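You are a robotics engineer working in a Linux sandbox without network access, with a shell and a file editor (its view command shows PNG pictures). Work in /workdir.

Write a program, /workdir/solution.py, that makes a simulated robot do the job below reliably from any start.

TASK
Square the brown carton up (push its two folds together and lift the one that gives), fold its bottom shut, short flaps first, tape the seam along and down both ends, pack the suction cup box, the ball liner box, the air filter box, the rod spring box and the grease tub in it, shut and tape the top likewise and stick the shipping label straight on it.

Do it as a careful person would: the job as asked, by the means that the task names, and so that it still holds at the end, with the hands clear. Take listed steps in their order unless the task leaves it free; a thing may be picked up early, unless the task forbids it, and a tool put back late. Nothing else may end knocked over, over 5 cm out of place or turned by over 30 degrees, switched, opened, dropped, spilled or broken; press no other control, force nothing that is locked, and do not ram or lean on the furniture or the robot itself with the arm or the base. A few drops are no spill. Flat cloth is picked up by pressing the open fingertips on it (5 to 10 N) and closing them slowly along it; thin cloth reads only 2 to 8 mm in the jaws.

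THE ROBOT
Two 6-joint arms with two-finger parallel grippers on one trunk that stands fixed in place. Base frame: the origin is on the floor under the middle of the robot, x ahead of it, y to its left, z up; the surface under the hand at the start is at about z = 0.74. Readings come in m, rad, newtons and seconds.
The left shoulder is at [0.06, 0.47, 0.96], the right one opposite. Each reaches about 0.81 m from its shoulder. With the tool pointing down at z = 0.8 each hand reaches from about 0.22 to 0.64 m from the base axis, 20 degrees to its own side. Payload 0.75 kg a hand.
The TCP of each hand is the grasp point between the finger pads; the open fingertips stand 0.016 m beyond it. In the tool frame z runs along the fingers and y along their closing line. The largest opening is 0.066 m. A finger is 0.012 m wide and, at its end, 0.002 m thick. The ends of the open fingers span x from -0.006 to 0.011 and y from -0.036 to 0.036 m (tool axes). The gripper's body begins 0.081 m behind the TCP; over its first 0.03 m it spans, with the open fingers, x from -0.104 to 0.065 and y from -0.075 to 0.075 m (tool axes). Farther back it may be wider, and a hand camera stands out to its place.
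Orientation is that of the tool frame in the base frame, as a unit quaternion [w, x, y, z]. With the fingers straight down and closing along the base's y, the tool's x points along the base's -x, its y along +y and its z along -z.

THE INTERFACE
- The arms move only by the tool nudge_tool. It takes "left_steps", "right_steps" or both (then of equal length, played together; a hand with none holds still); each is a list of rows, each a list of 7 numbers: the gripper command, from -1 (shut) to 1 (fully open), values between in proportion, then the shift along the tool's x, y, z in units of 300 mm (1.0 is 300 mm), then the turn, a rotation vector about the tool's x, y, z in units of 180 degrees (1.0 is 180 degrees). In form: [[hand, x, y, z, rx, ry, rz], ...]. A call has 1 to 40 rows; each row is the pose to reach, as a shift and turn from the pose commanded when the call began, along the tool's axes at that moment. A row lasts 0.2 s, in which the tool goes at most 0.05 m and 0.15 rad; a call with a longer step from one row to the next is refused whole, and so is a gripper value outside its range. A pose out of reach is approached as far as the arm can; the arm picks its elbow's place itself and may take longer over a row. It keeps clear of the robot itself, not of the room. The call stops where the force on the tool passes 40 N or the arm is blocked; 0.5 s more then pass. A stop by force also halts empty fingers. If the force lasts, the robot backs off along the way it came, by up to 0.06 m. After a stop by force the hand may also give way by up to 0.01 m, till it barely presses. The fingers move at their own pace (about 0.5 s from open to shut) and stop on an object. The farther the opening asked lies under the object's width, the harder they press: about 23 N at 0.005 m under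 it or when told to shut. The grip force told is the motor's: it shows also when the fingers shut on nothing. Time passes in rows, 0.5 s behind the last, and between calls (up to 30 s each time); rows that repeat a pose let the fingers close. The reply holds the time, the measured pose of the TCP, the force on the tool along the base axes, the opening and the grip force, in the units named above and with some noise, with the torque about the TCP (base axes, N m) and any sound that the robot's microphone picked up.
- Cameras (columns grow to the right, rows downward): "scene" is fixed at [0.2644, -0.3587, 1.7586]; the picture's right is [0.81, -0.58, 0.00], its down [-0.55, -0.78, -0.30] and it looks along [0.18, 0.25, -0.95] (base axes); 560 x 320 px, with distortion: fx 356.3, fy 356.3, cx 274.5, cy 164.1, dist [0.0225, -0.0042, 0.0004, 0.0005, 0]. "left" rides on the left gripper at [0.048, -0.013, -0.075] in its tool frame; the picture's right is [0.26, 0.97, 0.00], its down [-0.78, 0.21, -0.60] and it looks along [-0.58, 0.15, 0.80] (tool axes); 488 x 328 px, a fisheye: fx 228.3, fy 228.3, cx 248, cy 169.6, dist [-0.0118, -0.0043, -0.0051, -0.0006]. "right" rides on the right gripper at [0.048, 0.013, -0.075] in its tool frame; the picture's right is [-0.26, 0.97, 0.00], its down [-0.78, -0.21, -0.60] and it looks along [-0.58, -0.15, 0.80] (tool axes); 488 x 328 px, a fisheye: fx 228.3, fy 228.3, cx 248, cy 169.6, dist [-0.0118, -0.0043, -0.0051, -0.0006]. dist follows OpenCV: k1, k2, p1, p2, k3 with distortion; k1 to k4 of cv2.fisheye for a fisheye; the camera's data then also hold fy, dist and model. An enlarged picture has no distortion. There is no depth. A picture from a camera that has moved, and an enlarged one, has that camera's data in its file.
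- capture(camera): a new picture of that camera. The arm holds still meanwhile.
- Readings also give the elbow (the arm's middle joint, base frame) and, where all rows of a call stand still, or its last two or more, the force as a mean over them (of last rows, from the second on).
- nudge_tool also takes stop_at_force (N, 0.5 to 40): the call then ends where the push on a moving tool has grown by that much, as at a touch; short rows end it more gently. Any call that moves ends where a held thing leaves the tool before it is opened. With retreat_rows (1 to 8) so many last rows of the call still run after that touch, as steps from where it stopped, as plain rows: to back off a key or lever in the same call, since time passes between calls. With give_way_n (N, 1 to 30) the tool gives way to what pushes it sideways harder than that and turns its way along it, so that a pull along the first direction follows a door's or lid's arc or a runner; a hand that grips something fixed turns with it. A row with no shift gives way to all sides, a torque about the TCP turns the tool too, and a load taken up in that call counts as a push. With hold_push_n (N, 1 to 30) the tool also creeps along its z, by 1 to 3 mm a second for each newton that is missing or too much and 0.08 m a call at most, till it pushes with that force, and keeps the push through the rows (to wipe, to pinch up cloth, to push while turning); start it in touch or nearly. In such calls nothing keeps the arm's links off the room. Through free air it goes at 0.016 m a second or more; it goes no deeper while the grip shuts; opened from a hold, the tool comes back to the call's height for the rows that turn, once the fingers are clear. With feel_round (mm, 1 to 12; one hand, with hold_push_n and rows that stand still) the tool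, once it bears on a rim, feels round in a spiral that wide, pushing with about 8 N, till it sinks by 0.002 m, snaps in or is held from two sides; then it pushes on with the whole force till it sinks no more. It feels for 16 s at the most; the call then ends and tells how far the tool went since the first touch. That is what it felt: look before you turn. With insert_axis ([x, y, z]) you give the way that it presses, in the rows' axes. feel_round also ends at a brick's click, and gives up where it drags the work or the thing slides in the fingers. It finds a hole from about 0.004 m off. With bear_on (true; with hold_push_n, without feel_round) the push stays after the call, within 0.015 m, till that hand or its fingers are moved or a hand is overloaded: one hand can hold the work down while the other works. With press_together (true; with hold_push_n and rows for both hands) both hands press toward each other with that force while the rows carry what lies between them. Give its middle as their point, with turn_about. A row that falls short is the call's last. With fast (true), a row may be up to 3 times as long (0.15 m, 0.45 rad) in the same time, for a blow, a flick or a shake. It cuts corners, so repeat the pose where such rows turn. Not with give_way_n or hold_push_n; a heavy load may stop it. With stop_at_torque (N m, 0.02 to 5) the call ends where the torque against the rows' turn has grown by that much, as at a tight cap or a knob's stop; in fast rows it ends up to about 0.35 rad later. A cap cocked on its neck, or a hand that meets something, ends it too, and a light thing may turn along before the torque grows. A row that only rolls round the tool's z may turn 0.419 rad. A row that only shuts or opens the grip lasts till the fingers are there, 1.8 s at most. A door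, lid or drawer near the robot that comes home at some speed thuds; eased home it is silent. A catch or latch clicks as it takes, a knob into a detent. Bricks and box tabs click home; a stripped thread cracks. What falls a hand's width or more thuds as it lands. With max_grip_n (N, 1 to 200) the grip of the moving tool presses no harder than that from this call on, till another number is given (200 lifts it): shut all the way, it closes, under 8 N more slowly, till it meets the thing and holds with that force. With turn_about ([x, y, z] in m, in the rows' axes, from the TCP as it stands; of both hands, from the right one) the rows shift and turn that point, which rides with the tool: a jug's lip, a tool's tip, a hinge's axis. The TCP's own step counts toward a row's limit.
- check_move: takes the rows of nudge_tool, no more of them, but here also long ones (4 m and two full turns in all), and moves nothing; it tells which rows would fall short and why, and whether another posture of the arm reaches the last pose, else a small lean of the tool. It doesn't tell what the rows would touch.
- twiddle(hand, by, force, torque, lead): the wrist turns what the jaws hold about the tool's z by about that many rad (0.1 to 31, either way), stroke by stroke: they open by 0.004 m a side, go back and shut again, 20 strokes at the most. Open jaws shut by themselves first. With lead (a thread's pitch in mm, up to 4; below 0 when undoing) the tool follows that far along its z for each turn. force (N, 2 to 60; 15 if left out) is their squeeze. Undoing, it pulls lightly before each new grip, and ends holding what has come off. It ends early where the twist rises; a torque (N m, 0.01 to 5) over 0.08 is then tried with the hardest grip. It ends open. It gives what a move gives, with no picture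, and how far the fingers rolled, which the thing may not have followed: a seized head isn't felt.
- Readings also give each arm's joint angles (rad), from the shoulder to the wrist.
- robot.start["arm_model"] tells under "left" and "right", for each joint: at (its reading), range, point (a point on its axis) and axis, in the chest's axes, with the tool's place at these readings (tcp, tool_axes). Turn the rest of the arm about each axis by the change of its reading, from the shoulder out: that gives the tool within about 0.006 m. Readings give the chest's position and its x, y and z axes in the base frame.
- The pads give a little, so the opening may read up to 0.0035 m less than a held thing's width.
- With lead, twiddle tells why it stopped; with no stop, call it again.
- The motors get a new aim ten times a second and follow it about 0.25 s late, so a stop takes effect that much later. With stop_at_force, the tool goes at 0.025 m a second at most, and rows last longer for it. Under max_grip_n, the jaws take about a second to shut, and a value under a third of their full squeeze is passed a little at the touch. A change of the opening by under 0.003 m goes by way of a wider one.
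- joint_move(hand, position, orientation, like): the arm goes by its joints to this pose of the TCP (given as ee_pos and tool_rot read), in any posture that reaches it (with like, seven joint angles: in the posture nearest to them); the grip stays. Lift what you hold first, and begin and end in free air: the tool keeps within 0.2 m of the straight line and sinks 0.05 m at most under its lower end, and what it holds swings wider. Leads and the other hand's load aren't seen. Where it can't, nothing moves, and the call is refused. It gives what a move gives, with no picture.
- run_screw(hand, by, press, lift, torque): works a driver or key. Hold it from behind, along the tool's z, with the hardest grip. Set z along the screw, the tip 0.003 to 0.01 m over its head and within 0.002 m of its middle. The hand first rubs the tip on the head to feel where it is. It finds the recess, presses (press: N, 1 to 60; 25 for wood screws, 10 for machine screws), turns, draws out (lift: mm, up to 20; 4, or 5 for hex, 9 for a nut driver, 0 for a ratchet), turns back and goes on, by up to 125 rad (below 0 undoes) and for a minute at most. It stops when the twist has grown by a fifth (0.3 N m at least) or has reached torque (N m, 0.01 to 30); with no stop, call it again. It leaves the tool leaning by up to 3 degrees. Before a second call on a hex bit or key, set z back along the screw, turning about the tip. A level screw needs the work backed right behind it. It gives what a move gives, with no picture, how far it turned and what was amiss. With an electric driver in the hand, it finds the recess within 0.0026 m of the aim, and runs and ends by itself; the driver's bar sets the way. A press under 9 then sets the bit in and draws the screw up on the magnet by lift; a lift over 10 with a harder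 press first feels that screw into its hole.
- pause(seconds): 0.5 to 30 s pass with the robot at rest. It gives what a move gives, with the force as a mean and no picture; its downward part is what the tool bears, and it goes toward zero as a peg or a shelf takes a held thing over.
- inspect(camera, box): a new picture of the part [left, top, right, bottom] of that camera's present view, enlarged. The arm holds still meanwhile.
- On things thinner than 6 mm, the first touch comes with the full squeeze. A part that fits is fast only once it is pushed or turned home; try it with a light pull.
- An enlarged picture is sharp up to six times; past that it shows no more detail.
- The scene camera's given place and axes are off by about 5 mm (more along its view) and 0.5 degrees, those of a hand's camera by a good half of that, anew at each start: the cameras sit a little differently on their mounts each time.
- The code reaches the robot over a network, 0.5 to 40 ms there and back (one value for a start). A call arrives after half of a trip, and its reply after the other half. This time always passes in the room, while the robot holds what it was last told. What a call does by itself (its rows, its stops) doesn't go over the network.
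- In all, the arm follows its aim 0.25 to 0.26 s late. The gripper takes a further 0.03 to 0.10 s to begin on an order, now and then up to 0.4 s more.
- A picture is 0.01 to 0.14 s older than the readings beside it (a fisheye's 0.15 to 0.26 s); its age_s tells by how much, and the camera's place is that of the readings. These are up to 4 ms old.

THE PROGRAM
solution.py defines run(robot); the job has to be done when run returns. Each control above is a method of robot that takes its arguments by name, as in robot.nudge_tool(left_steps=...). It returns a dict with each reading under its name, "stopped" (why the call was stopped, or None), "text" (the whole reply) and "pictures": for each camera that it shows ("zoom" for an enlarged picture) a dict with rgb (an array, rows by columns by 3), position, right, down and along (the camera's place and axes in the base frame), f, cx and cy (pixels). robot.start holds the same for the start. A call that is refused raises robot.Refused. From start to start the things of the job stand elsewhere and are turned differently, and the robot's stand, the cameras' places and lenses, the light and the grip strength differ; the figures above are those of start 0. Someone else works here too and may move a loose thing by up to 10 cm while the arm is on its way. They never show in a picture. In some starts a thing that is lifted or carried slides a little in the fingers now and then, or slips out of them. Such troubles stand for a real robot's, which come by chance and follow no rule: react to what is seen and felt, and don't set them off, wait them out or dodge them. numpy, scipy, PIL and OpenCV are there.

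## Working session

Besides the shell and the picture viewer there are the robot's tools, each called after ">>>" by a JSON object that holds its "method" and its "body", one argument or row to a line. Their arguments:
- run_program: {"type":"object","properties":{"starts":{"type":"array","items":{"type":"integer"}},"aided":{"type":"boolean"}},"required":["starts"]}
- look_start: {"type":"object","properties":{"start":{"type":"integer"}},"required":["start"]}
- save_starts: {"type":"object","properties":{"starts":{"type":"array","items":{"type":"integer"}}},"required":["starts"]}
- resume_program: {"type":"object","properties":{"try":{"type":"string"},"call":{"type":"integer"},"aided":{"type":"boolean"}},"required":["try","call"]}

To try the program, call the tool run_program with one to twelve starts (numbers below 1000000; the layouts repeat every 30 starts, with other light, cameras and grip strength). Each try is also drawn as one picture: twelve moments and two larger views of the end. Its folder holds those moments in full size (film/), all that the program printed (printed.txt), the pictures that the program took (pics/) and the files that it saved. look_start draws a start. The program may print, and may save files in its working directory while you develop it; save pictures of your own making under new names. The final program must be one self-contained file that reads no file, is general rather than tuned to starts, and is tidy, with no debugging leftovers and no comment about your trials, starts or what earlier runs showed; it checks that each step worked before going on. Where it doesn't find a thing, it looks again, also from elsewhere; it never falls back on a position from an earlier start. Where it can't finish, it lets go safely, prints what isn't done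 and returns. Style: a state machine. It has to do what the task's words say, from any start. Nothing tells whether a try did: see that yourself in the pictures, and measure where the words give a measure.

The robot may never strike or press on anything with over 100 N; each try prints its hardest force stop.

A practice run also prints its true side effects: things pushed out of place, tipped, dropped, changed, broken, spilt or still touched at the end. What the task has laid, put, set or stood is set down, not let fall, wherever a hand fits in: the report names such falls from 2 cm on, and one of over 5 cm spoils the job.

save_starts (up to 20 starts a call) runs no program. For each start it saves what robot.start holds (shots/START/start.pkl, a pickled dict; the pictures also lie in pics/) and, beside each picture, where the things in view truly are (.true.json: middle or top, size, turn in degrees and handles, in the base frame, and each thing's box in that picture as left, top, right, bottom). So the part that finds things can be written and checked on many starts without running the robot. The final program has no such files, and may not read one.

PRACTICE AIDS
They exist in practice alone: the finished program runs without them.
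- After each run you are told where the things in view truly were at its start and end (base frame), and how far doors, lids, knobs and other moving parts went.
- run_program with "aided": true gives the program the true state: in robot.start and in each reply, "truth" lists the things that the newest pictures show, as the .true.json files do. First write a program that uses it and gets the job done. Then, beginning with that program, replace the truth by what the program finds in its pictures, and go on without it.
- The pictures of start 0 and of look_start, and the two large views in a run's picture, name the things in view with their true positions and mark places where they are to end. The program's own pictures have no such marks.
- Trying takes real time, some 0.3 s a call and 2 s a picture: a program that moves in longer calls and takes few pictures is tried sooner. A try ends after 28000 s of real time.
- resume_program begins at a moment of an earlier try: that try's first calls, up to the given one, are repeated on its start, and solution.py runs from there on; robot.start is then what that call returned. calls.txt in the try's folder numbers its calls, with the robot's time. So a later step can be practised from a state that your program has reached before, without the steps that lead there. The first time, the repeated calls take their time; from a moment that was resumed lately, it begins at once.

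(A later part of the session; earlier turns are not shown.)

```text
truly, at the start (base frame, m): brown carton middle [0.368, -0.184, 0.742], turned -77.0 degrees; suction cup box middle [0.286, 0.066, 0.76], turned 102.0 degrees; brown carton inside top [0.325, -0.194, 0.823], turned -77.0 degrees; ball liner box middle [0.487, 0.132, 0.755], turned -11.0 degrees; air filter box middle [0.465, 0.041, 0.76], turned 176.0 degrees; rod spring box middle [0.396, 0.134, 0.754], turned -55.0 degrees; grease tub middle [0.308, 0.17, 0.759], turned 70.0 degrees; shipping label middle [0.617, 0.084, 0.815], turned -76.0 degrees; brown carton left wall middle [0.36, -0.15, 0.748], turned to 2.0 degrees (shut 90.0, open 0.0); brown carton left top flap middle [0.446, -0.131, 0.748], turned to 0.0 degrees (shut 90.0, open 0.0); brown carton front top flap middle [0.457, -0.164, 0.742], turned to 0.0 degrees (shut 90.0, open 0.0); brown carton left bottom flap middle [0.275, -0.169, 0.748], turned to 0.0 degrees (shut 90.0, open 0.0); brown carton front bottom flap middle [0.279, -0.204, 0.742], turned to 0.0 degrees (shut 90.0, open 0.0); brown carton back wall middle [0.403, -0.34, 0.751], turned to 178.0 degrees (shut 90.0, open 0.0); brown carton back top flap middle [0.492, -0.32, 0.751], turned to 0.0 degrees (shut 90.0, open 0.0); brown carton back bottom flap middle [0.314, -0.36, 0.751], turned to 0.0 degrees (shut 90.0, open 0.0)
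truly, at the end (base frame, m): brown carton middle [0.488, -0.068, 0.792], turned -33.0 degrees; shipping label middle [0.479, -0.108, 0.845], turned -121.0 degrees; folded teal t-shirt middle [0.386, 0.36, 0.791], turned -90.0 degrees; folded teal t-shirt middle [0.387, 0.355, 0.771], turned -89.0 degrees; folded teal t-shirt middle [0.385, 0.362, 0.75], turned -91.0 degrees; red tape gun middle [0.514, -0.5, 0.769], turned 27.0 degrees; brown carton back top flap middle [0.425, -0.174, 0.843], turned to 90.0 degrees (shut 90.0, open 0.0); brown carton back wall middle [0.403, -0.208, 0.792], turned to 92.1 degrees (shut 90.0, open 0.0); brown carton right top flap middle [0.508, -0.181, 0.839], turned to 90.0 degrees (shut 90.0, open 0.0); brown carton right wall middle [0.543, -0.202, 0.792], turned to 87.9 degrees (shut 90.0, open 0.0); brown carton left top flap middle [0.382, -0.096, 0.839], turned to 90.0 degrees (shut 90.0, open 0.0); grey cloth tray middle [0.645, 0.37, 0.752], turned -90.0 degrees; brown carton front top flap middle [0.465, -0.102, 0.843], turned to 90.3 degrees (shut 90.0, open 0.0)
truly, parts that move: brown carton left wall turns from 90 (shut) to 0 (open) degrees: 2 at the start, 2 to 135.1 on the way, 87.9 at the end; brown carton left top flap turns from 90 (shut) to 0 (open) degrees: 0 at the start, -0.1 to 125.8 on the way, 90 at the end; brown carton front top flap turns from 90 (shut) to 0 (open) degrees: 0 at the start, -115.2 to 90.3 on the way, 90.3 at the end; brown carton left bottom flap turns from 90 (shut) to 0 (open) degrees: 0 at the start, -0.1 to 126.9 on the way, 89.7 at the end; brown carton front bottom flap turns from 90 (shut) to 0 (open) degrees: 0 at the start, -1.3 to 90.3 on the way, 90 at the end; brown carton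 back wall turns from 90 (shut) to 0 (open) degrees: 178 at the start, 45 to 178 on the way, 92.1 at the end; brown carton back top flap turns from 90 (shut) to 0 (open) degrees: 0 at the start, -132.4 to 90.3 on the way, 90 at the end; brown carton back bottom flap turns from 90 (shut) to 0 (open) degrees: 0 at the start, 0 to 90.3 on the way, 90 at the end
make_room: the air filter box has been moved
pack: the ball liner box has been moved
The carton is packed, taped and labelled.

start 121: the program ran to its end; ended at 1202 s after 724 calls; force stops 0; side effects: none; picture: runs/081_start121/film.png
truly, at the start (base frame, m): brown carton middle [0.326, -0.138, 0.742], turned -73.0 degrees; suction cup box middle [0.342, 0.079, 0.76], turned -104.0 degrees; brown carton inside top [0.283, -0.151, 0.823], turned -73.0 degrees; ball liner box middle [0.371, 0.169, 0.755], turned 50.0 degrees; air filter box middle [0.447, 0.057, 0.76], turned 29.0 degrees; rod spring box middle [0.538, 0.034, 0.754], turned -8.0 degrees; grease tub middle [0.512, 0.147, 0.759], turned 83.0 degrees; shipping label middle [0.642, 0.089, 0.815], turned -65.0 degrees; brown carton back wall middle [0.372, -0.291, 0.751], turned to 178.0 degrees (shut 90.0, open 0.0); brown carton back top flap middle [0.459, -0.264, 0.751], turned to 0.0 degrees (shut 90.0, open 0.0); brown carton back bottom flap middle [0.284, -0.317, 0.751], turned to 0.0 degrees (shut 90.0, open 0.0); brown carton left wall middle [0.316, -0.104, 0.748], turned to 2.0 degrees (shut 90.0, open 0.0); brown carton front top flap middle [0.413, -0.111, 0.742], turned to 0.0 degrees (shut 90.0, open 0.0); brown carton left top flap middle [0.399, -0.079, 0.748], turned to 0.0 degrees (shut 90.0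, open 0.0); brown carton front bottom flap middle [0.238, -0.164, 0.742], turned to 0.0 degrees (shut 90.0, open 0.0); brown carton left bottom flap middle [0.232, -0.129, 0.748], turned to 0.0 degrees (shut 90.0, open 0.0)
truly, at the end (base frame, m): brown carton middle [0.484, -0.066, 0.792], turned -33.0 degrees; shipping label middle [0.472, -0.109, 0.845], turned -123.0 degrees; folded teal t-shirt middle [0.386, 0.36, 0.791], turned -90.0 degrees; folded teal t-shirt middle [0.387, 0.355, 0.771], turned -89.0 degrees; folded teal t-shirt middle [0.385, 0.362, 0.75], turned -91.0 degrees; brown carton back top flap middle [0.421, -0.172, 0.843], turned to 89.9 degrees (shut 90.0, open 0.0); red tape gun middle [0.519, -0.527, 0.769], turned 0.0 degrees; brown carton back wall middle [0.399, -0.206, 0.792], turned to 92.2 degrees (shut 90.0, open 0.0); brown carton right top flap middle [0.504, -0.179, 0.839], turned to 90.0 degrees (shut 90.0, open 0.0); brown carton right wall middle [0.539, -0.2, 0.792], turned to 87.8 degrees (shut 90.0, open 0.0); brown carton left top flap middle [0.379, -0.093, 0.839], turned to 90.0 degrees (shut 90.0, open 0.0); grey cloth tray middle [0.645, 0.37, 0.752], turned -90.0 degrees; brown carton front top flap middle [0.462, -0.1, 0.843], turned to 90.3 degrees (shut 90.0, open 0.0)
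truly, parts that move: brown carton back wall turns from 90 (shut) to 0 (open) degrees: 178 at the start, 45 to 178 on the way, 92.2 at the end; brown carton back top flap turns from 90 (shut) to 0 (open) degrees: 0 at the start, -131.5 to 90.3 on the way, 89.9 at the end; brown carton back bottom flap turns from 90 (shut) to 0 (open) degrees: 0 at the start, 0 to 90.3 on the way, 90 at the end; brown carton left wall turns from 90 (shut) to 0 (open) degrees: 2 at the start, 2 to 135 on the way, 87.8 at the end; brown carton front top flap turns from 90 (shut) to 0 (open) degrees: 0 at the start, -116.4 to 90.3 on the way, 90.3 at the end; brown carton left top flap turns from 90 (shut) to 0 (open) degrees: 0 at the start, 0 to 126.2 on the way, 90 at the end; brown carton front bottom flap turns from 90 (shut) to 0 (open) degrees: 0 at the start, -0.5 to 90.3 on the way, 90 at the end; brown carton left bottom flap turns from 90 (shut) to 0 (open) degrees: 0 at the start, 0 to 126.3 on the way, 89.7 at the end
The carton is packed, taped and labelled.

start 122: the program ran to its end; ended at 1329 s after 789 calls; force stops 0; side effects: none; picture: runs/081_start122/film.png
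truly, at the start (base frame, m): brown carton middle [0.475, -0.104, 0.742], turned -87.0 degrees; suction cup box middle [0.408, 0.062, 0.76], turned -113.0 degrees; brown carton inside top [0.43, -0.107, 0.823], turned -87.0 degrees; ball liner box middle [0.414, 0.227, 0.755], turned -175.0 degrees; air filter box middle [0.531, 0.077, 0.76], turned -78.0 degrees; rod spring box middle [0.555, 0.253, 0.754], turned 98.0 degrees; grease tub middle [0.532, 0.178, 0.759], turned 101.0 degrees; shipping label middle [0.69, 0.14, 0.815], turned -90.0 degrees; brown carton left bottom flap middle [0.386, -0.074, 0.748], turned to 0.0 degrees (shut 90.0, open 0.0); brown carton front bottom flap middle [0.384, -0.109, 0.742], turned to 0.0 degrees (shut 90.0, open 0.0); brown carton back bottom flap middle [0.392, -0.269, 0.751], turned to 0.0 degrees (shut 90.0, open 0.0); folded teal t-shirt middle [0.486, 0.41, 0.791], turned -90.0 degrees; brown carton left wall middle [0.473, -0.069, 0.748], turned to 2.0 degrees (shut 90.0, open 0.0); folded teal t-shirt middle [0.487, 0.405, 0.771], turned -89.0 degrees; brown carton back wall middle [0.483, -0.264, 0.751], turned to 178.0 degrees (shut 90.0, open 0.0); folded teal t-shirt middle [0.485, 0.412, 0.75], turned -91.0 degrees
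truly, at the end (base frame, m): brown carton middle [0.475, -0.068, 0.792], turned -33.0 degrees; shipping label middle [0.464, -0.104, 0.845], turned -122.0 degrees; folded teal t-shirt middle [0.486, 0.41, 0.791], turned -90.0 degrees; folded teal t-shirt middle [0.487, 0.405, 0.771], turned -89.0 degrees; folded teal t-shirt middle [0.485, 0.412, 0.75], turned -91.0 degrees; brown carton back top flap middle [0.413, -0.174, 0.843], turned to 90.0 degrees (shut 90.0, open 0.0); brown carton back wall middle [0.391, -0.208, 0.792], turned to 91.5 degrees (shut 90.0, open 0.0); brown carton right top flap middle [0.497, -0.18, 0.839], turned to 90.0 degrees (shut 90.0, open 0.0); red tape gun middle [0.566, -0.48, 0.769], turned 12.0 degrees; brown carton left top flap middle [0.369, -0.096, 0.839], turned to 90.0 degrees (shut 90.0, open 0.0); brown carton right wall middle [0.531, -0.201, 0.792], turned to 88.5 degrees (shut 90.0, open 0.0)
truly, parts that move: brown carton left bottom flap turns from 90 (shut) to 0 (open) degrees: 0 at the start, 0 to 126.7 on the way, 89.7 at the end; brown carton front bottom flap turns from 90 (shut) to 0 (open) degrees: 0 at the start, -0.2 to 90.3 on the way, 90 at the end; brown carton back bottom flap turns from 90 (shut) to 0 (open) degrees: 0 at the start, 0 to 90.3 on the way, 90 at the end; brown carton left wall turns from 90 (shut) to 0 (open) degrees: 2 at the start, 2 to 135 on the way, 88.5 at the end; brown carton back wall turns from 90 (shut) to 0 (open) degrees: 178 at the start, 45 to 178 on the way, 91.5 at the end; brown carton left top flap turns from 90 (shut) to 0 (open) degrees: 0 at the start, 0 to 126 on the way, 90 at the end; brown carton front top flap turns from 90 (shut) to 0 (open) degrees: 0 at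 the start, -116.8 to 90.3 on the way, 90.3 at the end; brown carton back top flap turns from 90 (shut) to 0 (open) degrees: 0 at the start, -132.2 to 90.3 on the way, 90 at the end
spread: a long flap did not stay out
letting go: the left hand cannot reach [ 0.475 -0.004  1.077]
spread: a long flap did not stay out
letting go: the left hand cannot reach [ 0.474 -0.006  1.077]
pack: stopped in row 3 (left hand): the held thing left the tool; the commanded pose is now the measured one
letting go: the rod spring box is not in the left hand
The carton is packed, taped and labelled.

start 123: the program ran to its end; ended at 1278 s after 766 calls; force stops 0; side effects: none; picture: runs/081_start123/film.png
truly, at the start (base frame, m): suction cup box middle [0.321, 0.086, 0.76], turned -106.0 degrees; brown carton inside top [0.332, -0.117, 0.823], turned -79.0 degrees; ball liner box middle [0.423, 0.174, 0.755], turned -121.0 degrees; air filter box middle [0.583, -0.013, 0.76], turned -66.0 degrees; rod spring box middle [0.436, 0.08, 0.754], turned -14.0 degrees; grease tub middle [0.582, -0.104, 0.759], turned 103.0 degrees; shipping label middle [0.659, 0.156, 0.815], turned -72.0 degrees; brown carton back wall middle [0.405, -0.266, 0.751], turned to 178.0 degrees (shut 90.0, open 0.0); brown carton back bottom flap middle [0.315, -0.283, 0.751], turned to 0.0 degrees (shut 90.0, open 0.0); brown carton back top flap middle [0.494, -0.249, 0.751], turned to 0.0 degrees (shut 90.0, open 0.0); brown carton left wall middle [0.369, -0.074, 0.748], turned to 2.0 degrees (shut 90.0, open 0.0); brown carton front bottom flap middle [0.286, -0.126, 0.742], turned to 0.0 degrees (shut 90.0, open 0.0); brown carton front top flap middle [0.465, -0.092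, 0.742], turned to 0.0 degrees (shut 90.0, open 0.0); brown carton left bottom flap middle [0.283, -0.09, 0.748], turned to 0.0 degrees (shut 90.0, open 0.0); brown carton left top flap middle [0.455, -0.058, 0.748], turned to 0.0 degrees (shut 90.0, open 0.0); red tape gun middle [0.493, -0.443, 0.769], turned 15.0 degrees
truly, at the end (base frame, m): brown carton middle [0.485, -0.069, 0.792], turned -33.0 degrees; shipping label middle [0.476, -0.111, 0.845], turned -123.0 degrees; folded teal t-shirt middle [0.436, 0.41, 0.791], turned -90.0 degrees; folded teal t-shirt middle [0.437, 0.405, 0.771], turned -89.0 degrees; folded teal t-shirt middle [0.435, 0.412, 0.75], turned -91.0 degrees; brown carton back top flap middle [0.422, -0.174, 0.843], turned to 89.9 degrees (shut 90.0, open 0.0); red tape gun middle [0.528, -0.442, 0.769], turned 17.0 degrees; brown carton back wall middle [0.4, -0.209, 0.792], turned to 91.9 degrees (shut 90.0, open 0.0); brown carton right top flap middle [0.506, -0.181, 0.839], turned to 90.0 degrees (shut 90.0, open 0.0); brown carton right wall middle [0.54, -0.202, 0.792], turned to 88.1 degrees (shut 90.0, open 0.0); brown carton left top flap middle [0.379, -0.096, 0.839], turned to 90.0 degrees (shut 90.0, open 0.0); brown carton front top flap middle [0.463, -0.103, 0.843], turned to 90.3 degrees (shut 90.0, open 0.0)
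truly, parts that move: brown carton back wall turns from 90 (shut) to 0 (open) degrees: 178 at the start, 45 to 178 on the way, 91.9 at the end; brown carton back bottom flap turns from 90 (shut) to 0 (open) degrees: 0 at the start, 0 to 90.3 on the way, 90 at the end; brown carton back top flap turns from 90 (shut) to 0 (open) degrees: 0 at the start, -132 to 90.3 on the way, 89.9 at the end; brown carton left wall turns from 90 (shut) to 0 (open) degrees: 2 at the start, 2 to 135 on the way, 88.1 at the end; brown carton front bottom flap turns from 90 (shut) to 0 (open) degrees: 0 at the start, -1.3 to 90.3 on the way, 90 at the end; brown carton front top flap turns from 90 (shut) to 0 (open) degrees: 0 at the start, -114.1 to 90.3 on the way, 90.3 at the end; brown carton left bottom flap turns from 90 (shut) to 0 (open) degrees: 0 at the start, 0 to 126.3 on the way, 89.7 at the end; brown carton left top flap turns from 90 (shut) to 0 (open) degrees: 0 at the start, 0 to 125.4 on the way, 90 at the end
make_room: the air filter box has been moved
pack: stopped in row 6 (right hand): the held thing left the tool; the commanded pose is now the measured one
letting go: the air filter box is not in the right hand
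The carton is packed, taped and labelled.

start 124: the program ran to its end; ended at 1345 s after 799 calls; force stops 0; side effects: none; picture: runs/081_start124/film.png
truly, at the start (base frame, m): brown carton middle [0.336, -0.176, 0.742], turned -73.0 degrees; suction cup box middle [0.325, 0.041, 0.76], turned 144.0 degrees; brown carton inside top [0.293, -0.189, 0.823], turned -73.0 degrees; ball liner box middle [0.482, 0.117, 0.755], turned 24.0 degrees; air filter box middle [0.399, 0.142, 0.76], turned -30.0 degrees; rod spring box middle [0.435, 0.017, 0.754], turned 35.0 degrees; grease tub middle [0.625, -0.077, 0.759], turned 128.0 degrees; shipping label middle [0.61, 0.141, 0.815], turned -98.0 degrees; brown carton back wall middle [0.382, -0.329, 0.751], turned to 178.0 degrees (shut 90.0, open 0.0); brown carton back top flap middle [0.47, -0.303, 0.751], turned to 0.0 degrees (shut 90.0, open 0.0); brown carton front top flap middle [0.424, -0.15, 0.742], turned to 0.0 degrees (shut 90.0, open 0.0); brown carton left wall middle [0.326, -0.143, 0.748], turned to 2.0 degrees (shut 90.0, open 0.0); brown carton left top flap middle [0.41, -0.118, 0.748], turned to 0.0 degrees (shut 90.0, open 0.0); brown carton back bottom flap middle [0.295, -0.356, 0.751], turned to 0.0 degrees (shut 90.0, open 0.0); brown carton front bottom flap middle [0.249, -0.203, 0.742], turned to 0.0 degrees (shut 90.0, open 0.0); folded teal t-shirt middle [0.386, 0.36, 0.791], turned -90.0 degrees
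truly, at the end (base frame, m): brown carton middle [0.483, -0.068, 0.792], turned -33.0 degrees; shipping label middle [0.469, -0.111, 0.845], turned -123.0 degrees; folded teal t-shirt middle [0.386, 0.36, 0.791], turned -90.0 degrees; folded teal t-shirt middle [0.387, 0.355, 0.771], turned -89.0 degrees; red tape gun middle [0.43, -0.532, 0.769], turned 4.0 degrees; brown carton back top flap middle [0.422, -0.175, 0.843], turned to 89.8 degrees (shut 90.0, open 0.0); brown carton back wall middle [0.4, -0.209, 0.792], turned to 92.4 degrees (shut 90.0, open 0.0); brown carton right top flap middle [0.504, -0.181, 0.839], turned to 90.0 degrees (shut 90.0, open 0.0); grey cloth tray middle [0.645, 0.37, 0.752], turned -90.0 degrees; brown carton right wall middle [0.539, -0.202, 0.792], turned to 87.6 degrees (shut 90.0, open 0.0); brown carton left top flap middle [0.378, -0.096, 0.839], turned to 90.0 degrees (shut 90.0, open 0.0); brown carton front top flap middle [0.461, -0.102, 0.843], turned to 90.3 degrees (shut 90.0, open 0.0)
truly, parts that move: brown carton back wall turns from 90 (shut) to 0 (open) degrees: 178 at the start, 45 to 178 on the way, 92.4 at the end; brown carton back top flap turns from 90 (shut) to 0 (open) degrees: 0 at the start, -132.3 to 90.3 on the way, 89.8 at the end; brown carton front top flap turns from 90 (shut) to 0 (open) degrees: 0 at the start, -115.6 to 90.3 on the way, 90.3 at the end; brown carton left wall turns from 90 (shut) to 0 (open) degrees: 2 at the start, 2 to 135 on the way, 87.6 at the end; brown carton left top flap turns from 90 (shut) to 0 (open) degrees: 0 at the start, 0 to 125.9 on the way, 90 at the end; brown carton back bottom flap turns from 90 (shut) to 0 (open) degrees: 0 at the start, 0 to 90.3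 on the way, 90 at the end; brown carton front bottom flap turns from 90 (shut) to 0 (open) degrees: 0 at the start, -1.5 to 90.3 on the way, 90 at the end; brown carton left bottom flap turns from 90 (shut) to 0 (open) degrees: 0 at the start, 0 to 126.1 on the way, 89.7 at the end
seat_gun: the tape gun does not settle in the hand
The carton is packed, taped and labelled.

start 125: the program ran to its end; ended at 1193 s after 716 calls; force stops 0; side effects: none; picture: runs/081_start125/film.png
truly, at the start (base frame, m): brown carton middle [0.371, -0.15, 0.742], turned -86.0 degrees; suction cup box middle [0.354, 0.047, 0.76], turned -158.0 degrees; brown carton inside top [0.326, -0.154, 0.823], turned -86.0 degrees; ball liner box middle [0.289, 0.16, 0.755], turned 68.0 degrees; air filter box middle [0.505, 0.054, 0.76], turned -159.0 degrees; rod spring box middle [0.494, 0.175, 0.754], turned -60.0 degrees; grease tub middle [0.562, -0.071, 0.759], turned -166.0 degrees; shipping label middle [0.635, 0.11, 0.815], turned -86.0 degrees; brown carton left bottom flap middle [0.281, -0.122, 0.748], turned to 0.0 degrees (shut 90.0, open 0.0); brown carton left wall middle [0.368, -0.115, 0.748], turned to 2.0 degrees (shut 90.0, open 0.0); brown carton front bottom flap middle [0.28, -0.157, 0.742], turned to 0.0 degrees (shut 90.0, open 0.0); brown carton left top flap middle [0.455, -0.108, 0.748], turned to 0.0 degrees (shut 90.0, open 0.0); brown carton back bottom flap middle [0.292, -0.317, 0.751], turned to 0.0 degrees (shut 90.0, open 0.0); brown carton back wall middle [0.383, -0.309, 0.751], turned to 178.0 degrees (shut 90.0, open 0.0); brown carton front top flap middle [0.462, -0.143, 0.742], turned to 0.0 degrees (shut 90.0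, open 0.0); folded teal t-shirt middle [0.386, 0.36, 0.791], turned -90.0 degrees
truly, at the end (base frame, m): brown carton middle [0.495, -0.08, 0.792], turned -33.0 degrees; shipping label middle [0.483, -0.123, 0.845], turned -122.0 degrees; folded teal t-shirt middle [0.386, 0.36, 0.791], turned -90.0 degrees; folded teal t-shirt middle [0.387, 0.355, 0.771], turned -89.0 degrees; folded teal t-shirt middle [0.385, 0.362, 0.75], turned -91.0 degrees; brown carton back top flap middle [0.433, -0.186, 0.843], turned to 90.0 degrees (shut 90.0, open 0.0); brown carton back wall middle [0.41, -0.22, 0.792], turned to 92.4 degrees (shut 90.0, open 0.0); red tape gun middle [0.527, -0.483, 0.769], turned 10.0 degrees; brown carton right top flap middle [0.515, -0.193, 0.839], turned to 90.0 degrees (shut 90.0, open 0.0); brown carton left top flap middle [0.39, -0.107, 0.839], turned to 90.0 degrees (shut 90.0, open 0.0); brown carton right wall middle [0.55, -0.214, 0.792], turned to 87.6 degrees (shut 90.0, open 0.0); grey cloth tray middle [0.645, 0.37, 0.752], turned -90.0 degrees; brown carton front top flap middle [0.472, -0.114, 0.843], turned to 90.3 degrees (shut 90.0, open 0.0)
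truly, parts that move: brown carton left bottom flap turns from 90 (shut) to 0 (open) degrees: 0 at the start, -0.1 to 126.7 on the way, 89.7 at the end; brown carton left wall turns from 90 (shut) to 0 (open) degrees: 2 at the start, 2 to 135 on the way, 87.6 at the end; brown carton front bottom flap turns from 90 (shut) to 0 (open) degrees: 0 at the start, -1.4 to 90.3 on the way, 90 at the end; brown carton left top flap turns from 90 (shut) to 0 (open) degrees: 0 at the start, -0.1 to 125.8 on the way, 90 at the end; brown carton back bottom flap turns from 90 (shut) to 0 (open) degrees: 0 at the start, -0.7 to 90.3 on the way, 90 at the end; brown carton back wall turns from 90 (shut) to 0 (open) degrees: 178 at the start, 45 to 178 on the way, 92.4 at the end; brown carton front top flap turns from 90 (shut) to 0 (open) degrees: 0 at the start, -113.6 to 90.3 on the way, 90.3 at the end; brown carton back top flap turns from 90 (shut) to 0 (open) degrees: 0 at the start, -136.2 to 90.3 on the way, 90 at the end
The carton is packed, taped and labelled.

start 126: the program ran to its end; ended at 1513 s after 864 calls; force stops 0; side effects: none; picture: runs/081_start126/film.png
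truly, at the start (base frame, m): suction cup box middle [0.546, 0.22, 0.76], turned 160.0 degrees; brown carton inside top [0.415, -0.095, 0.823], turned -90.0 degrees; ball liner box middle [0.303, 0.182, 0.755], turned -16.0 degrees; air filter box middle [0.418, 0.071, 0.76], turned -157.0 degrees; rod spring box middle [0.516, 0.072, 0.754], turned 59.0 degrees; grease tub middle [0.426, 0.177, 0.759], turned 98.0 degrees; shipping label middle [0.64, 0.14, 0.815], turned -90.0 degrees; brown carton front bottom flap middle [0.369, -0.095, 0.742], turned to 0.0 degrees (shut 90.0, open 0.0); brown carton left bottom flap middle [0.373, -0.06, 0.748], turned to 0.0 degrees (shut 90.0, open 0.0); brown carton back bottom flap middle [0.369, -0.255, 0.751], turned to 0.0 degrees (shut 90.0, open 0.0); brown carton left wall middle [0.46, -0.06, 0.748], turned to 2.0 degrees (shut 90.0, open 0.0); brown carton back wall middle [0.46, -0.255, 0.751], turned to 178.0 degrees (shut 90.0, open 0.0); brown carton left top flap middle [0.547, -0.06, 0.748], turned to 0.0 degrees (shut 90.0, open 0.0); brown carton front top flap middle [0.551, -0.095, 0.742], turned to 0.0 degrees (shut 90.0, open 0.0); brown carton back top flap middle [0.551, -0.255, 0.751], turned to 0.0 degrees (shut 90.0, open 0.0); folded teal t-shirt middle [0.436, 0.41, 0.791], turned -90.0 degrees
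truly, at the end (base frame, m): brown carton middle [0.487, -0.075, 0.792], turned -33.0 degrees; shipping label middle [0.473, -0.11, 0.845], turned -122.0 degrees; folded teal t-shirt middle [0.436, 0.41, 0.791], turned -90.0 degrees; folded teal t-shirt middle [0.437, 0.405, 0.771], turned -89.0 degrees; brown carton back top flap middle [0.417, -0.176, 0.843], turned to 89.6 degrees (shut 90.0, open 0.0); red tape gun middle [0.524, -0.48, 0.769], turned 10.0 degrees; brown carton back wall middle [0.395, -0.21, 0.792], turned to 88.3 degrees (shut 90.0, open 0.0); brown carton right top flap middle [0.506, -0.183, 0.839], turned to 90.0 degrees (shut 90.0, open 0.0); brown carton left top flap middle [0.376, -0.102, 0.839], turned to 90.0 degrees (shut 90.0, open 0.0); brown carton right wall middle [0.539, -0.206, 0.792], turned to 91.7 degrees (shut 90.0, open 0.0); brown carton front top flap middle [0.465, -0.109, 0.843], turned to 90.3 degrees (shut 90.0, open 0.0)
truly, parts that move: brown carton front bottom flap turns from 90 (shut) to 0 (open) degrees: 0 at the start, -1.3 to 90.3 on the way, 90 at the end; brown carton left bottom flap turns from 90 (shut) to 0 (open) degrees: 0 at the start, 0 to 126.6 on the way, 89.7 at the end; brown carton back bottom flap turns from 90 (shut) to 0 (open) degrees: 0 at the start, -0.4 to 90.3 on the way, 90 at the end; brown carton left wall turns from 90 (shut) to 0 (open) degrees: 2 at the start, 2 to 135 on the way, 91.7 at the end; brown carton back wall turns from 90 (shut) to 0 (open) degrees: 178 at the start, 45 to 178 on the way, 88.3 at the end; brown carton left top flap turns from 90 (shut) to 0 (open) degrees: 0 at the start, -0.5 to 126.5 on the way, 90 at the end; brown carton front top flap turns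 from 90 (shut) to 0 (open) degrees: 0 at the start, -115.4 to 90.3 on the way, 90.3 at the end; brown carton back top flap turns from 90 (shut) to 0 (open) degrees: 0 at the start, -133 to 90.3 on the way, 89.6 at the end
check_tape: tape is missing along the seam and down the near end of the bottom
check_tape: tape is missing along the seam of the top
The carton is packed, taped and labelled.

start 127: the program ran to its end; ended at 1223 s after 735 calls; force stops 0; side effects: none; picture: runs/081_start127/film.png
truly, at the start (base frame, m): brown carton middle [0.408, -0.094, 0.742], turned -92.0 degrees; suction cup box middle [0.505, 0.197, 0.76], turned -147.0 degrees; brown carton inside top [0.363, -0.093, 0.823], turned -92.0 degrees; ball liner box middle [0.339, 0.103, 0.755], turned -165.0 degrees; air filter box middle [0.552, 0.057, 0.76], turned -50.0 degrees; rod spring box middle [0.412, 0.207, 0.754], turned -143.0 degrees; grease tub middle [0.42, 0.067, 0.759], turned 85.0 degrees; shipping label middle [0.621, 0.199, 0.815], turned -95.0 degrees; brown carton left bottom flap middle [0.322, -0.056, 0.748], turned to 0.0 degrees (shut 90.0, open 0.0); brown carton front bottom flap middle [0.316, -0.091, 0.742], turned to 0.0 degrees (shut 90.0, open 0.0); brown carton left wall middle [0.409, -0.059, 0.748], turned to 2.0 degrees (shut 90.0, open 0.0); brown carton back bottom flap middle [0.31, -0.25, 0.751], turned to 0.0 degrees (shut 90.0, open 0.0); brown carton back wall middle [0.401, -0.254, 0.751], turned to 178.0 degrees (shut 90.0, open 0.0); brown carton left top flap middle [0.497, -0.063, 0.748], turned to 0.0 degrees (shut 90.0, open 0.0); brown carton front top flap middle [0.499, -0.098, 0.742], turned to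 0.0 degrees (shut 90.0, open 0.0); folded teal t-shirt middle [0.436, 0.41, 0.791], turned -90.0 degrees
truly, at the end (base frame, m): brown carton middle [0.487, -0.074, 0.792], turned -35.0 degrees; shipping label middle [0.475, -0.116, 0.845], turned -125.0 degrees; folded teal t-shirt middle [0.436, 0.41, 0.791], turned -90.0 degrees; folded teal t-shirt middle [0.437, 0.405, 0.771], turned -89.0 degrees; red tape gun middle [0.468, -0.487, 0.769], turned 12.0 degrees; brown carton back top flap middle [0.422, -0.179, 0.843], turned to 89.8 degrees (shut 90.0, open 0.0); brown carton back wall middle [0.399, -0.213, 0.792], turned to 92.4 degrees (shut 90.0, open 0.0); brown carton right top flap middle [0.504, -0.188, 0.839], turned to 90.0 degrees (shut 90.0, open 0.0); brown carton right wall middle [0.539, -0.21, 0.792], turned to 87.6 degrees (shut 90.0, open 0.0); brown carton left top flap middle [0.381, -0.099, 0.839], turned to 90.0 degrees (shut 90.0, open 0.0); label feeder middle [0.646, 0.197, 0.777], turned -95.0 degrees; brown carton front top flap middle [0.463, -0.108, 0.843], turned to 90.3 degrees (shut 90.0, open 0.0)
truly, parts that move: brown carton left bottom flap turns from 90 (shut) to 0 (open) degrees: 0 at the start, 0 to 126.3 on the way, 89.7 at the end; brown carton front bottom flap turns from 90 (shut) to 0 (open) degrees: 0 at the start, -1.4 to 90.3 on the way, 90 at the end; brown carton left wall turns from 90 (shut) to 0 (open) degrees: 2 at the start, 2 to 135 on the way, 87.6 at the end; brown carton back bottom flap turns from 90 (shut) to 0 (open) degrees: 0 at the start, -0.1 to 90.3 on the way, 90 at the end; brown carton back wall turns from 90 (shut) to 0 (open) degrees: 178 at the start, 45 to 178 on the way, 92.4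 at the end; brown carton left top flap turns from 90 (shut) to 0 (open) degrees: 0 at the start, 0 to 125.7 on the way, 90 at the end; brown carton front top flap turns from 90 (shut) to 0 (open) degrees: 0 at the start, -115.6 to 90.3 on the way, 90.3 at the end; brown carton back top flap turns from 90 (shut) to 0 (open) degrees: 0 at the start, -130 to 90.3 on the way, 89.8 at the end
make_room: the air filter box has been moved
pack: the suction cup box has been moved
pack: the ball liner box has been moved
The carton is packed, taped and labelled.

start 128: the program ran to its end; ended at 1189 s after 719 calls; force stops 0; side effects: none; picture: runs/081_start128/film.png
truly, at the start (base frame, m): brown carton middle [0.402, -0.097, 0.742], turned -67.0 degrees; suction cup box middle [0.324, 0.144, 0.76], turned -89.0 degrees; brown carton inside top [0.36, -0.114, 0.823], turned -67.0 degrees; ball liner box middle [0.359, 0.225, 0.755], turned -86.0 degrees; air filter box middle [0.477, 0.103, 0.76], turned -88.0 degrees; rod spring box middle [0.5, 0.246, 0.754], turned 110.0 degrees; grease tub middle [0.566, 0.128, 0.759], turned -72.0 degrees; shipping label middle [0.653, 0.133, 0.815], turned -86.0 degrees; brown carton left bottom flap middle [0.307, -0.098, 0.748], turned to 0.0 degrees (shut 90.0, open 0.0); brown carton front bottom flap middle [0.317, -0.132, 0.742], turned to 0.0 degrees (shut 90.0, open 0.0); brown carton left wall middle [0.388, -0.064, 0.748], turned to 2.0 degrees (shut 90.0, open 0.0); brown carton left top flap middle [0.468, -0.03, 0.748], turned to 0.0 degrees (shut 90.0, open 0.0); brown carton front top flap middle [0.486, -0.061, 0.742], turned to 0.0 degrees (shut 90.0, open 0.0); brown carton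 back bottom flap middle [0.38, -0.279, 0.751], turned to 0.0 degrees (shut 90.0, open 0.0); brown carton back wall middle [0.464, -0.244, 0.751], turned to 178.0 degrees (shut 90.0, open 0.0); folded teal t-shirt middle [0.436, 0.41, 0.791], turned -90.0 degrees
truly, at the end (base frame, m): brown carton middle [0.471, -0.068, 0.793], turned -32.0 degrees; shipping label middle [0.449, -0.129, 0.845], turned -122.0 degrees; folded teal t-shirt middle [0.436, 0.41, 0.791], turned -90.0 degrees; folded teal t-shirt middle [0.437, 0.405, 0.771], turned -89.0 degrees; folded teal t-shirt middle [0.435, 0.412, 0.75], turned -91.0 degrees; brown carton back top flap middle [0.409, -0.175, 0.843], turned to 90.0 degrees (shut 90.0, open 0.0); brown carton back wall middle [0.388, -0.209, 0.792], turned to 91.9 degrees (shut 90.0, open 0.0); red tape gun middle [0.552, -0.423, 0.769], turned 28.0 degrees; brown carton right top flap middle [0.493, -0.181, 0.839], turned to 89.9 degrees (shut 90.0, open 0.0); brown carton left top flap middle [0.366, -0.097, 0.839], turned to 89.9 degrees (shut 90.0, open 0.0); brown carton right wall middle [0.528, -0.202, 0.792], turned to 88.1 degrees (shut 90.0, open 0.0); brown carton front top flap middle [0.449, -0.103, 0.843], turned to 90.2 degrees (shut 90.0, open 0.0)
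truly, parts that move: brown carton left bottom flap turns from 90 (shut) to 0 (open) degrees: 0 at the start, 0 to 126.3 on the way, 89.7 at the end; brown carton front bottom flap turns from 90 (shut) to 0 (open) degrees: 0 at the start, -1.4 to 90.3 on the way, 89.9 at the end; brown carton left wall turns from 90 (shut) to 0 (open) degrees: 2 at the start, 2 to 135 on the way, 88.1 at the end; brown carton left top flap turns from 90 (shut) to 0 (open) degrees: 0 at the start, 0 to 125.6 on the way, 89.9 at the end; brown carton front top flap turns from 90 (shut) to 0 (open) degrees: 0 at the start, -114.2 to 90.3 on the way, 90.2 at the end; brown carton back bottom flap turns from 90 (shut) to 0 (open) degrees: 0 at the start, -1.5 to 90.3 on the way, 90 at the end; brown carton back wall turns from 90 (shut) to 0 (open) degrees: 178 at the start, 45 to 178 on the way, 91.9 at the end; brown carton back top flap turns from 90 (shut) to 0 (open) degrees: 0 at the start, -133 to 90.3 on the way, 90 at the end
pack: the air filter box has been moved
The carton is packed, taped and labelled.
```

```bash
cd /workdir; cp solution.py solution_081.py; rm -rf f_081; cp -r f f_081; ls runs/081_start126 runs/081_start126/film; ls runs/081_start126/pics | wc -l; ls runs/081_start126/pics | head -8; head -5 runs/081_start126/calls.txt | cut -c1-200; cat tmp/util.py | head -30
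```

```text
runs/081_start126:
calls.txt
film
film.png
pics
printed.txt
solution.py

runs/081_start126/film:
00_0s.png
01_48s.png
02_97s.png
03_136s.png
04_211s.png
05_330s.png
06_522s.png
07_691s.png
08_858s.png
09_1003s.png
10_1239s.png
11_1513s.png
252
000_left.json
000_left.png
000_right.json
000_right.png
000_scene.json
000_scene.png
003_zoom.json
003_zoom.png
1 1.6 s joint_move
2 3.4 s joint_move
3 3.4 s inspect
4 3.4 s inspect
5 3.6 s inspect
import sys,pickle,glob,os
sys.path.insert(0,'/workdir/dev'); sys.path.insert(0,'/workdir/tmp')
def rundir(n=None):
    if n is None: return sorted(glob.glob('/workdir/runs/*'),key=lambda d:(int(os.path.basename(d).split('_')[0]),d))[-1]
    return glob.glob(f'/workdir/runs/{int(n):03d}_*')[0] if str(n).isdigit() else n
def load(n=None):
    out=[]
    with open(rundir(n)+'/log.pkl','rb') as f:
        while True:
            try: out.append(pickle.load(f))
            except Exception: break
    return out
```

View /workdir/runs/081_start126/film.png

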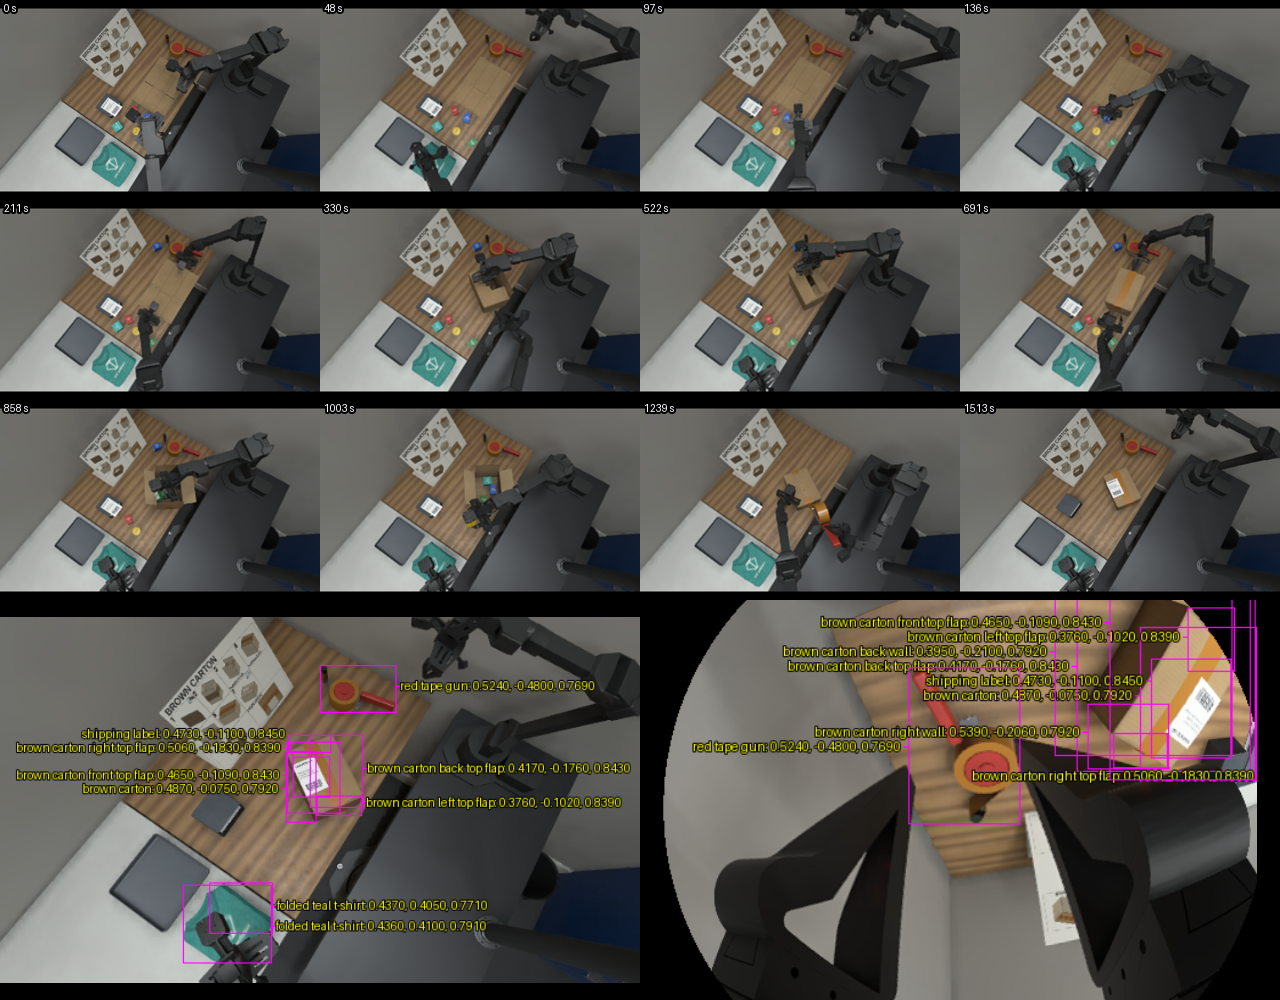

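```bash
cd /workdir; cat > tmp/v1.py <<'EOF'
import glob,os,cv2,numpy as np,json
rows={'b':[], 't':[]}
def fitto(im,w,h): return cv2.resize(im,(w,h),interpolation=cv2.INTER_AREA)
for d in sorted(glob.glob('runs/081_start*')):
    P=sorted((int(os.path.basename(f).split('_')[0]),os.path.basename(f).split('_')[1][:-4],f) for f in glob.glob(d+'/pics/*.png'))
    ch=[i for i in range(3,len(P)-1) if P[i][1]=='left' and P[i+1][1]=='right' and P[i-1][1]=='zoom']
    # last check of the bottom and of the top
    gaps=[P[b][0]-P[a][0] for a,b in zip(ch,ch[1:])]; g=int(np.argmax(gaps)); ib,it=ch[g],ch[-1]
    print(d[-3:],[P[i][0] for i in ch])
    for key,i in (('b',ib),('t',it)):
        z=fitto(cv2.imread(P[i-1][2]),262,150)
        hs=[fitto(cv2.imread(P[j][2])[10:230,90:400],212,150) for j in (i,i+1)]
        r=np.hstack([z]+hs); cv2.putText(r,d[-3:],(4,16),0,0.6,(0,255,255),2); rows[key].append(r)
for key,r in rows.items():
    cv2.imwrite(f'tmp/v_{key}.png',np.hstack([np.vstack(r[:6]),np.vstack(r[6:])]))
EOF
python3 tmp/v1.py
```

```text
117 [335, 675]
118 [347, 763]
119 [335, 709]
120 [378, 774]
121 [351, 728]
122 [370, 799]
123 [412, 775]
124 [454, 810]
125 [345, 724]
126 [353, 433, 798, 877]
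127 [363, 744]
128 [322, 727]
```

View /workdir/tmp/v_b.png

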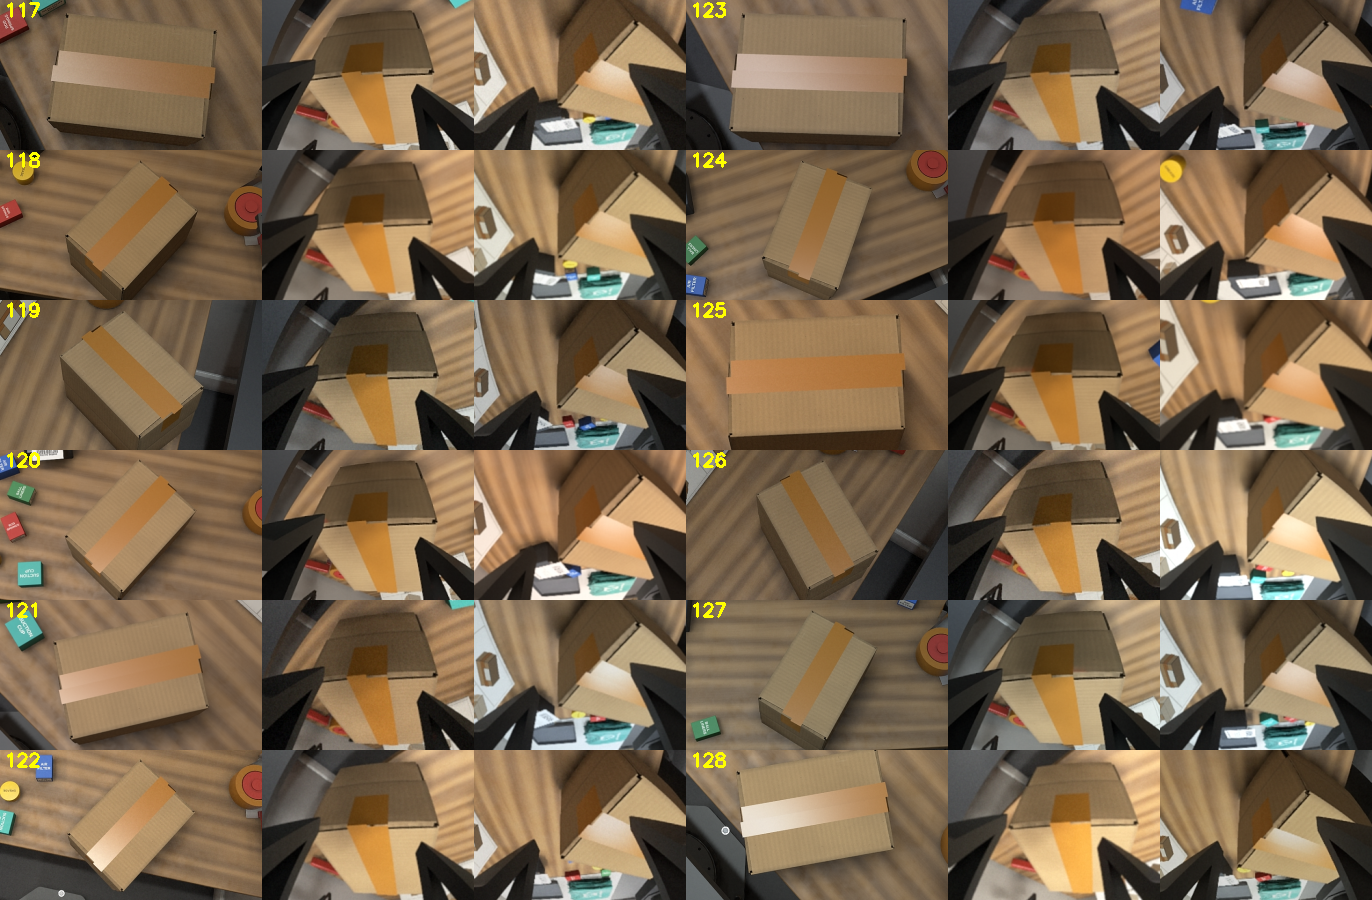

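View /workdir/tmp/v_t.png

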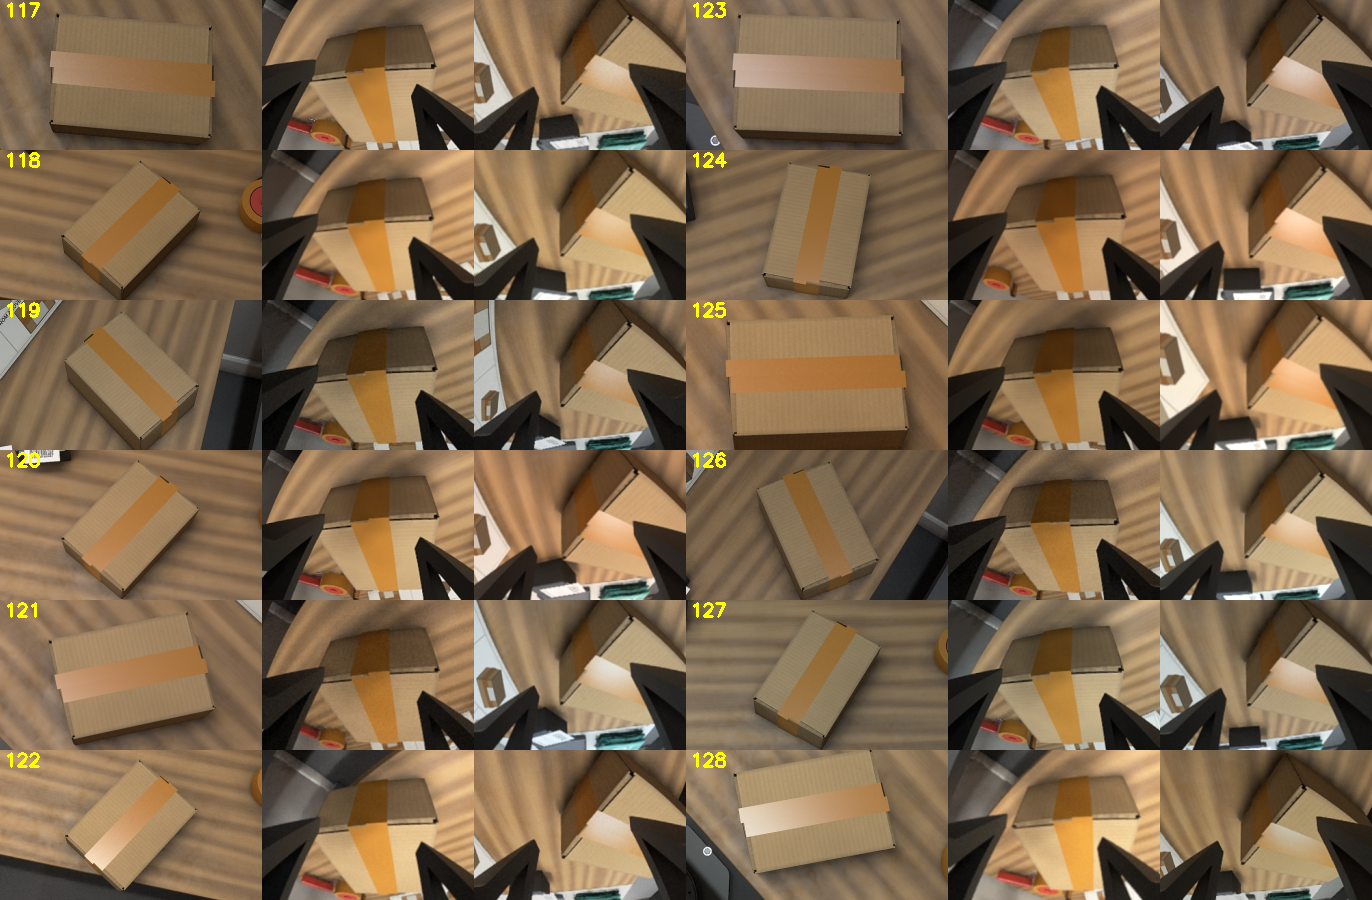

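```bash
cd /workdir; cat > tmp/v2.py <<'EOF'
import glob,os,cv2,numpy as np,json
rows=[]
def fitto(im,w,h): return cv2.resize(im,(w,h),interpolation=cv2.INTER_AREA)
for d in sorted(glob.glob('runs/081_start*')):
    P=sorted((int(os.path.basename(f).split('_')[0]),os.path.basename(f).split('_')[1][:-4],f) for f in glob.glob(d+'/pics/*.png'))
    ch=[i for i in range(3,len(P)-1) if P[i][1]=='left' and P[i+1][1]=='right' and P[i-1][1]=='zoom']
    gaps=[P[b][0]-P[a][0] for a,b in zip(ch,ch[1:])]; it=ch[int(np.argmax(gaps))+1]
    rs=[i for i in range(it) if P[i][1]=='right']
    # the last right-hand picture of the packing is the one that shows the yellow tub: take the first zoom after the last gap
    cand=[i for i in rs if P[i][0]<P[it][0]-60]
    i=cand[-1]+1
    r=np.hstack([fitto(cv2.imread(P[i][2]),350,200),fitto(cv2.imread(P[-1][2]),350,200)])
    cv2.putText(r,f'{d[-3:]} {P[i][0]}',(4,16),0,0.6,(0,255,255),2); rows.append(r)
cv2.imwrite('tmp/v_c.png',np.hstack([np.vstack(rows[:6]),np.vstack(rows[6:])]))
EOF
python3 tmp/v2.py
```

```text
(no output)
```

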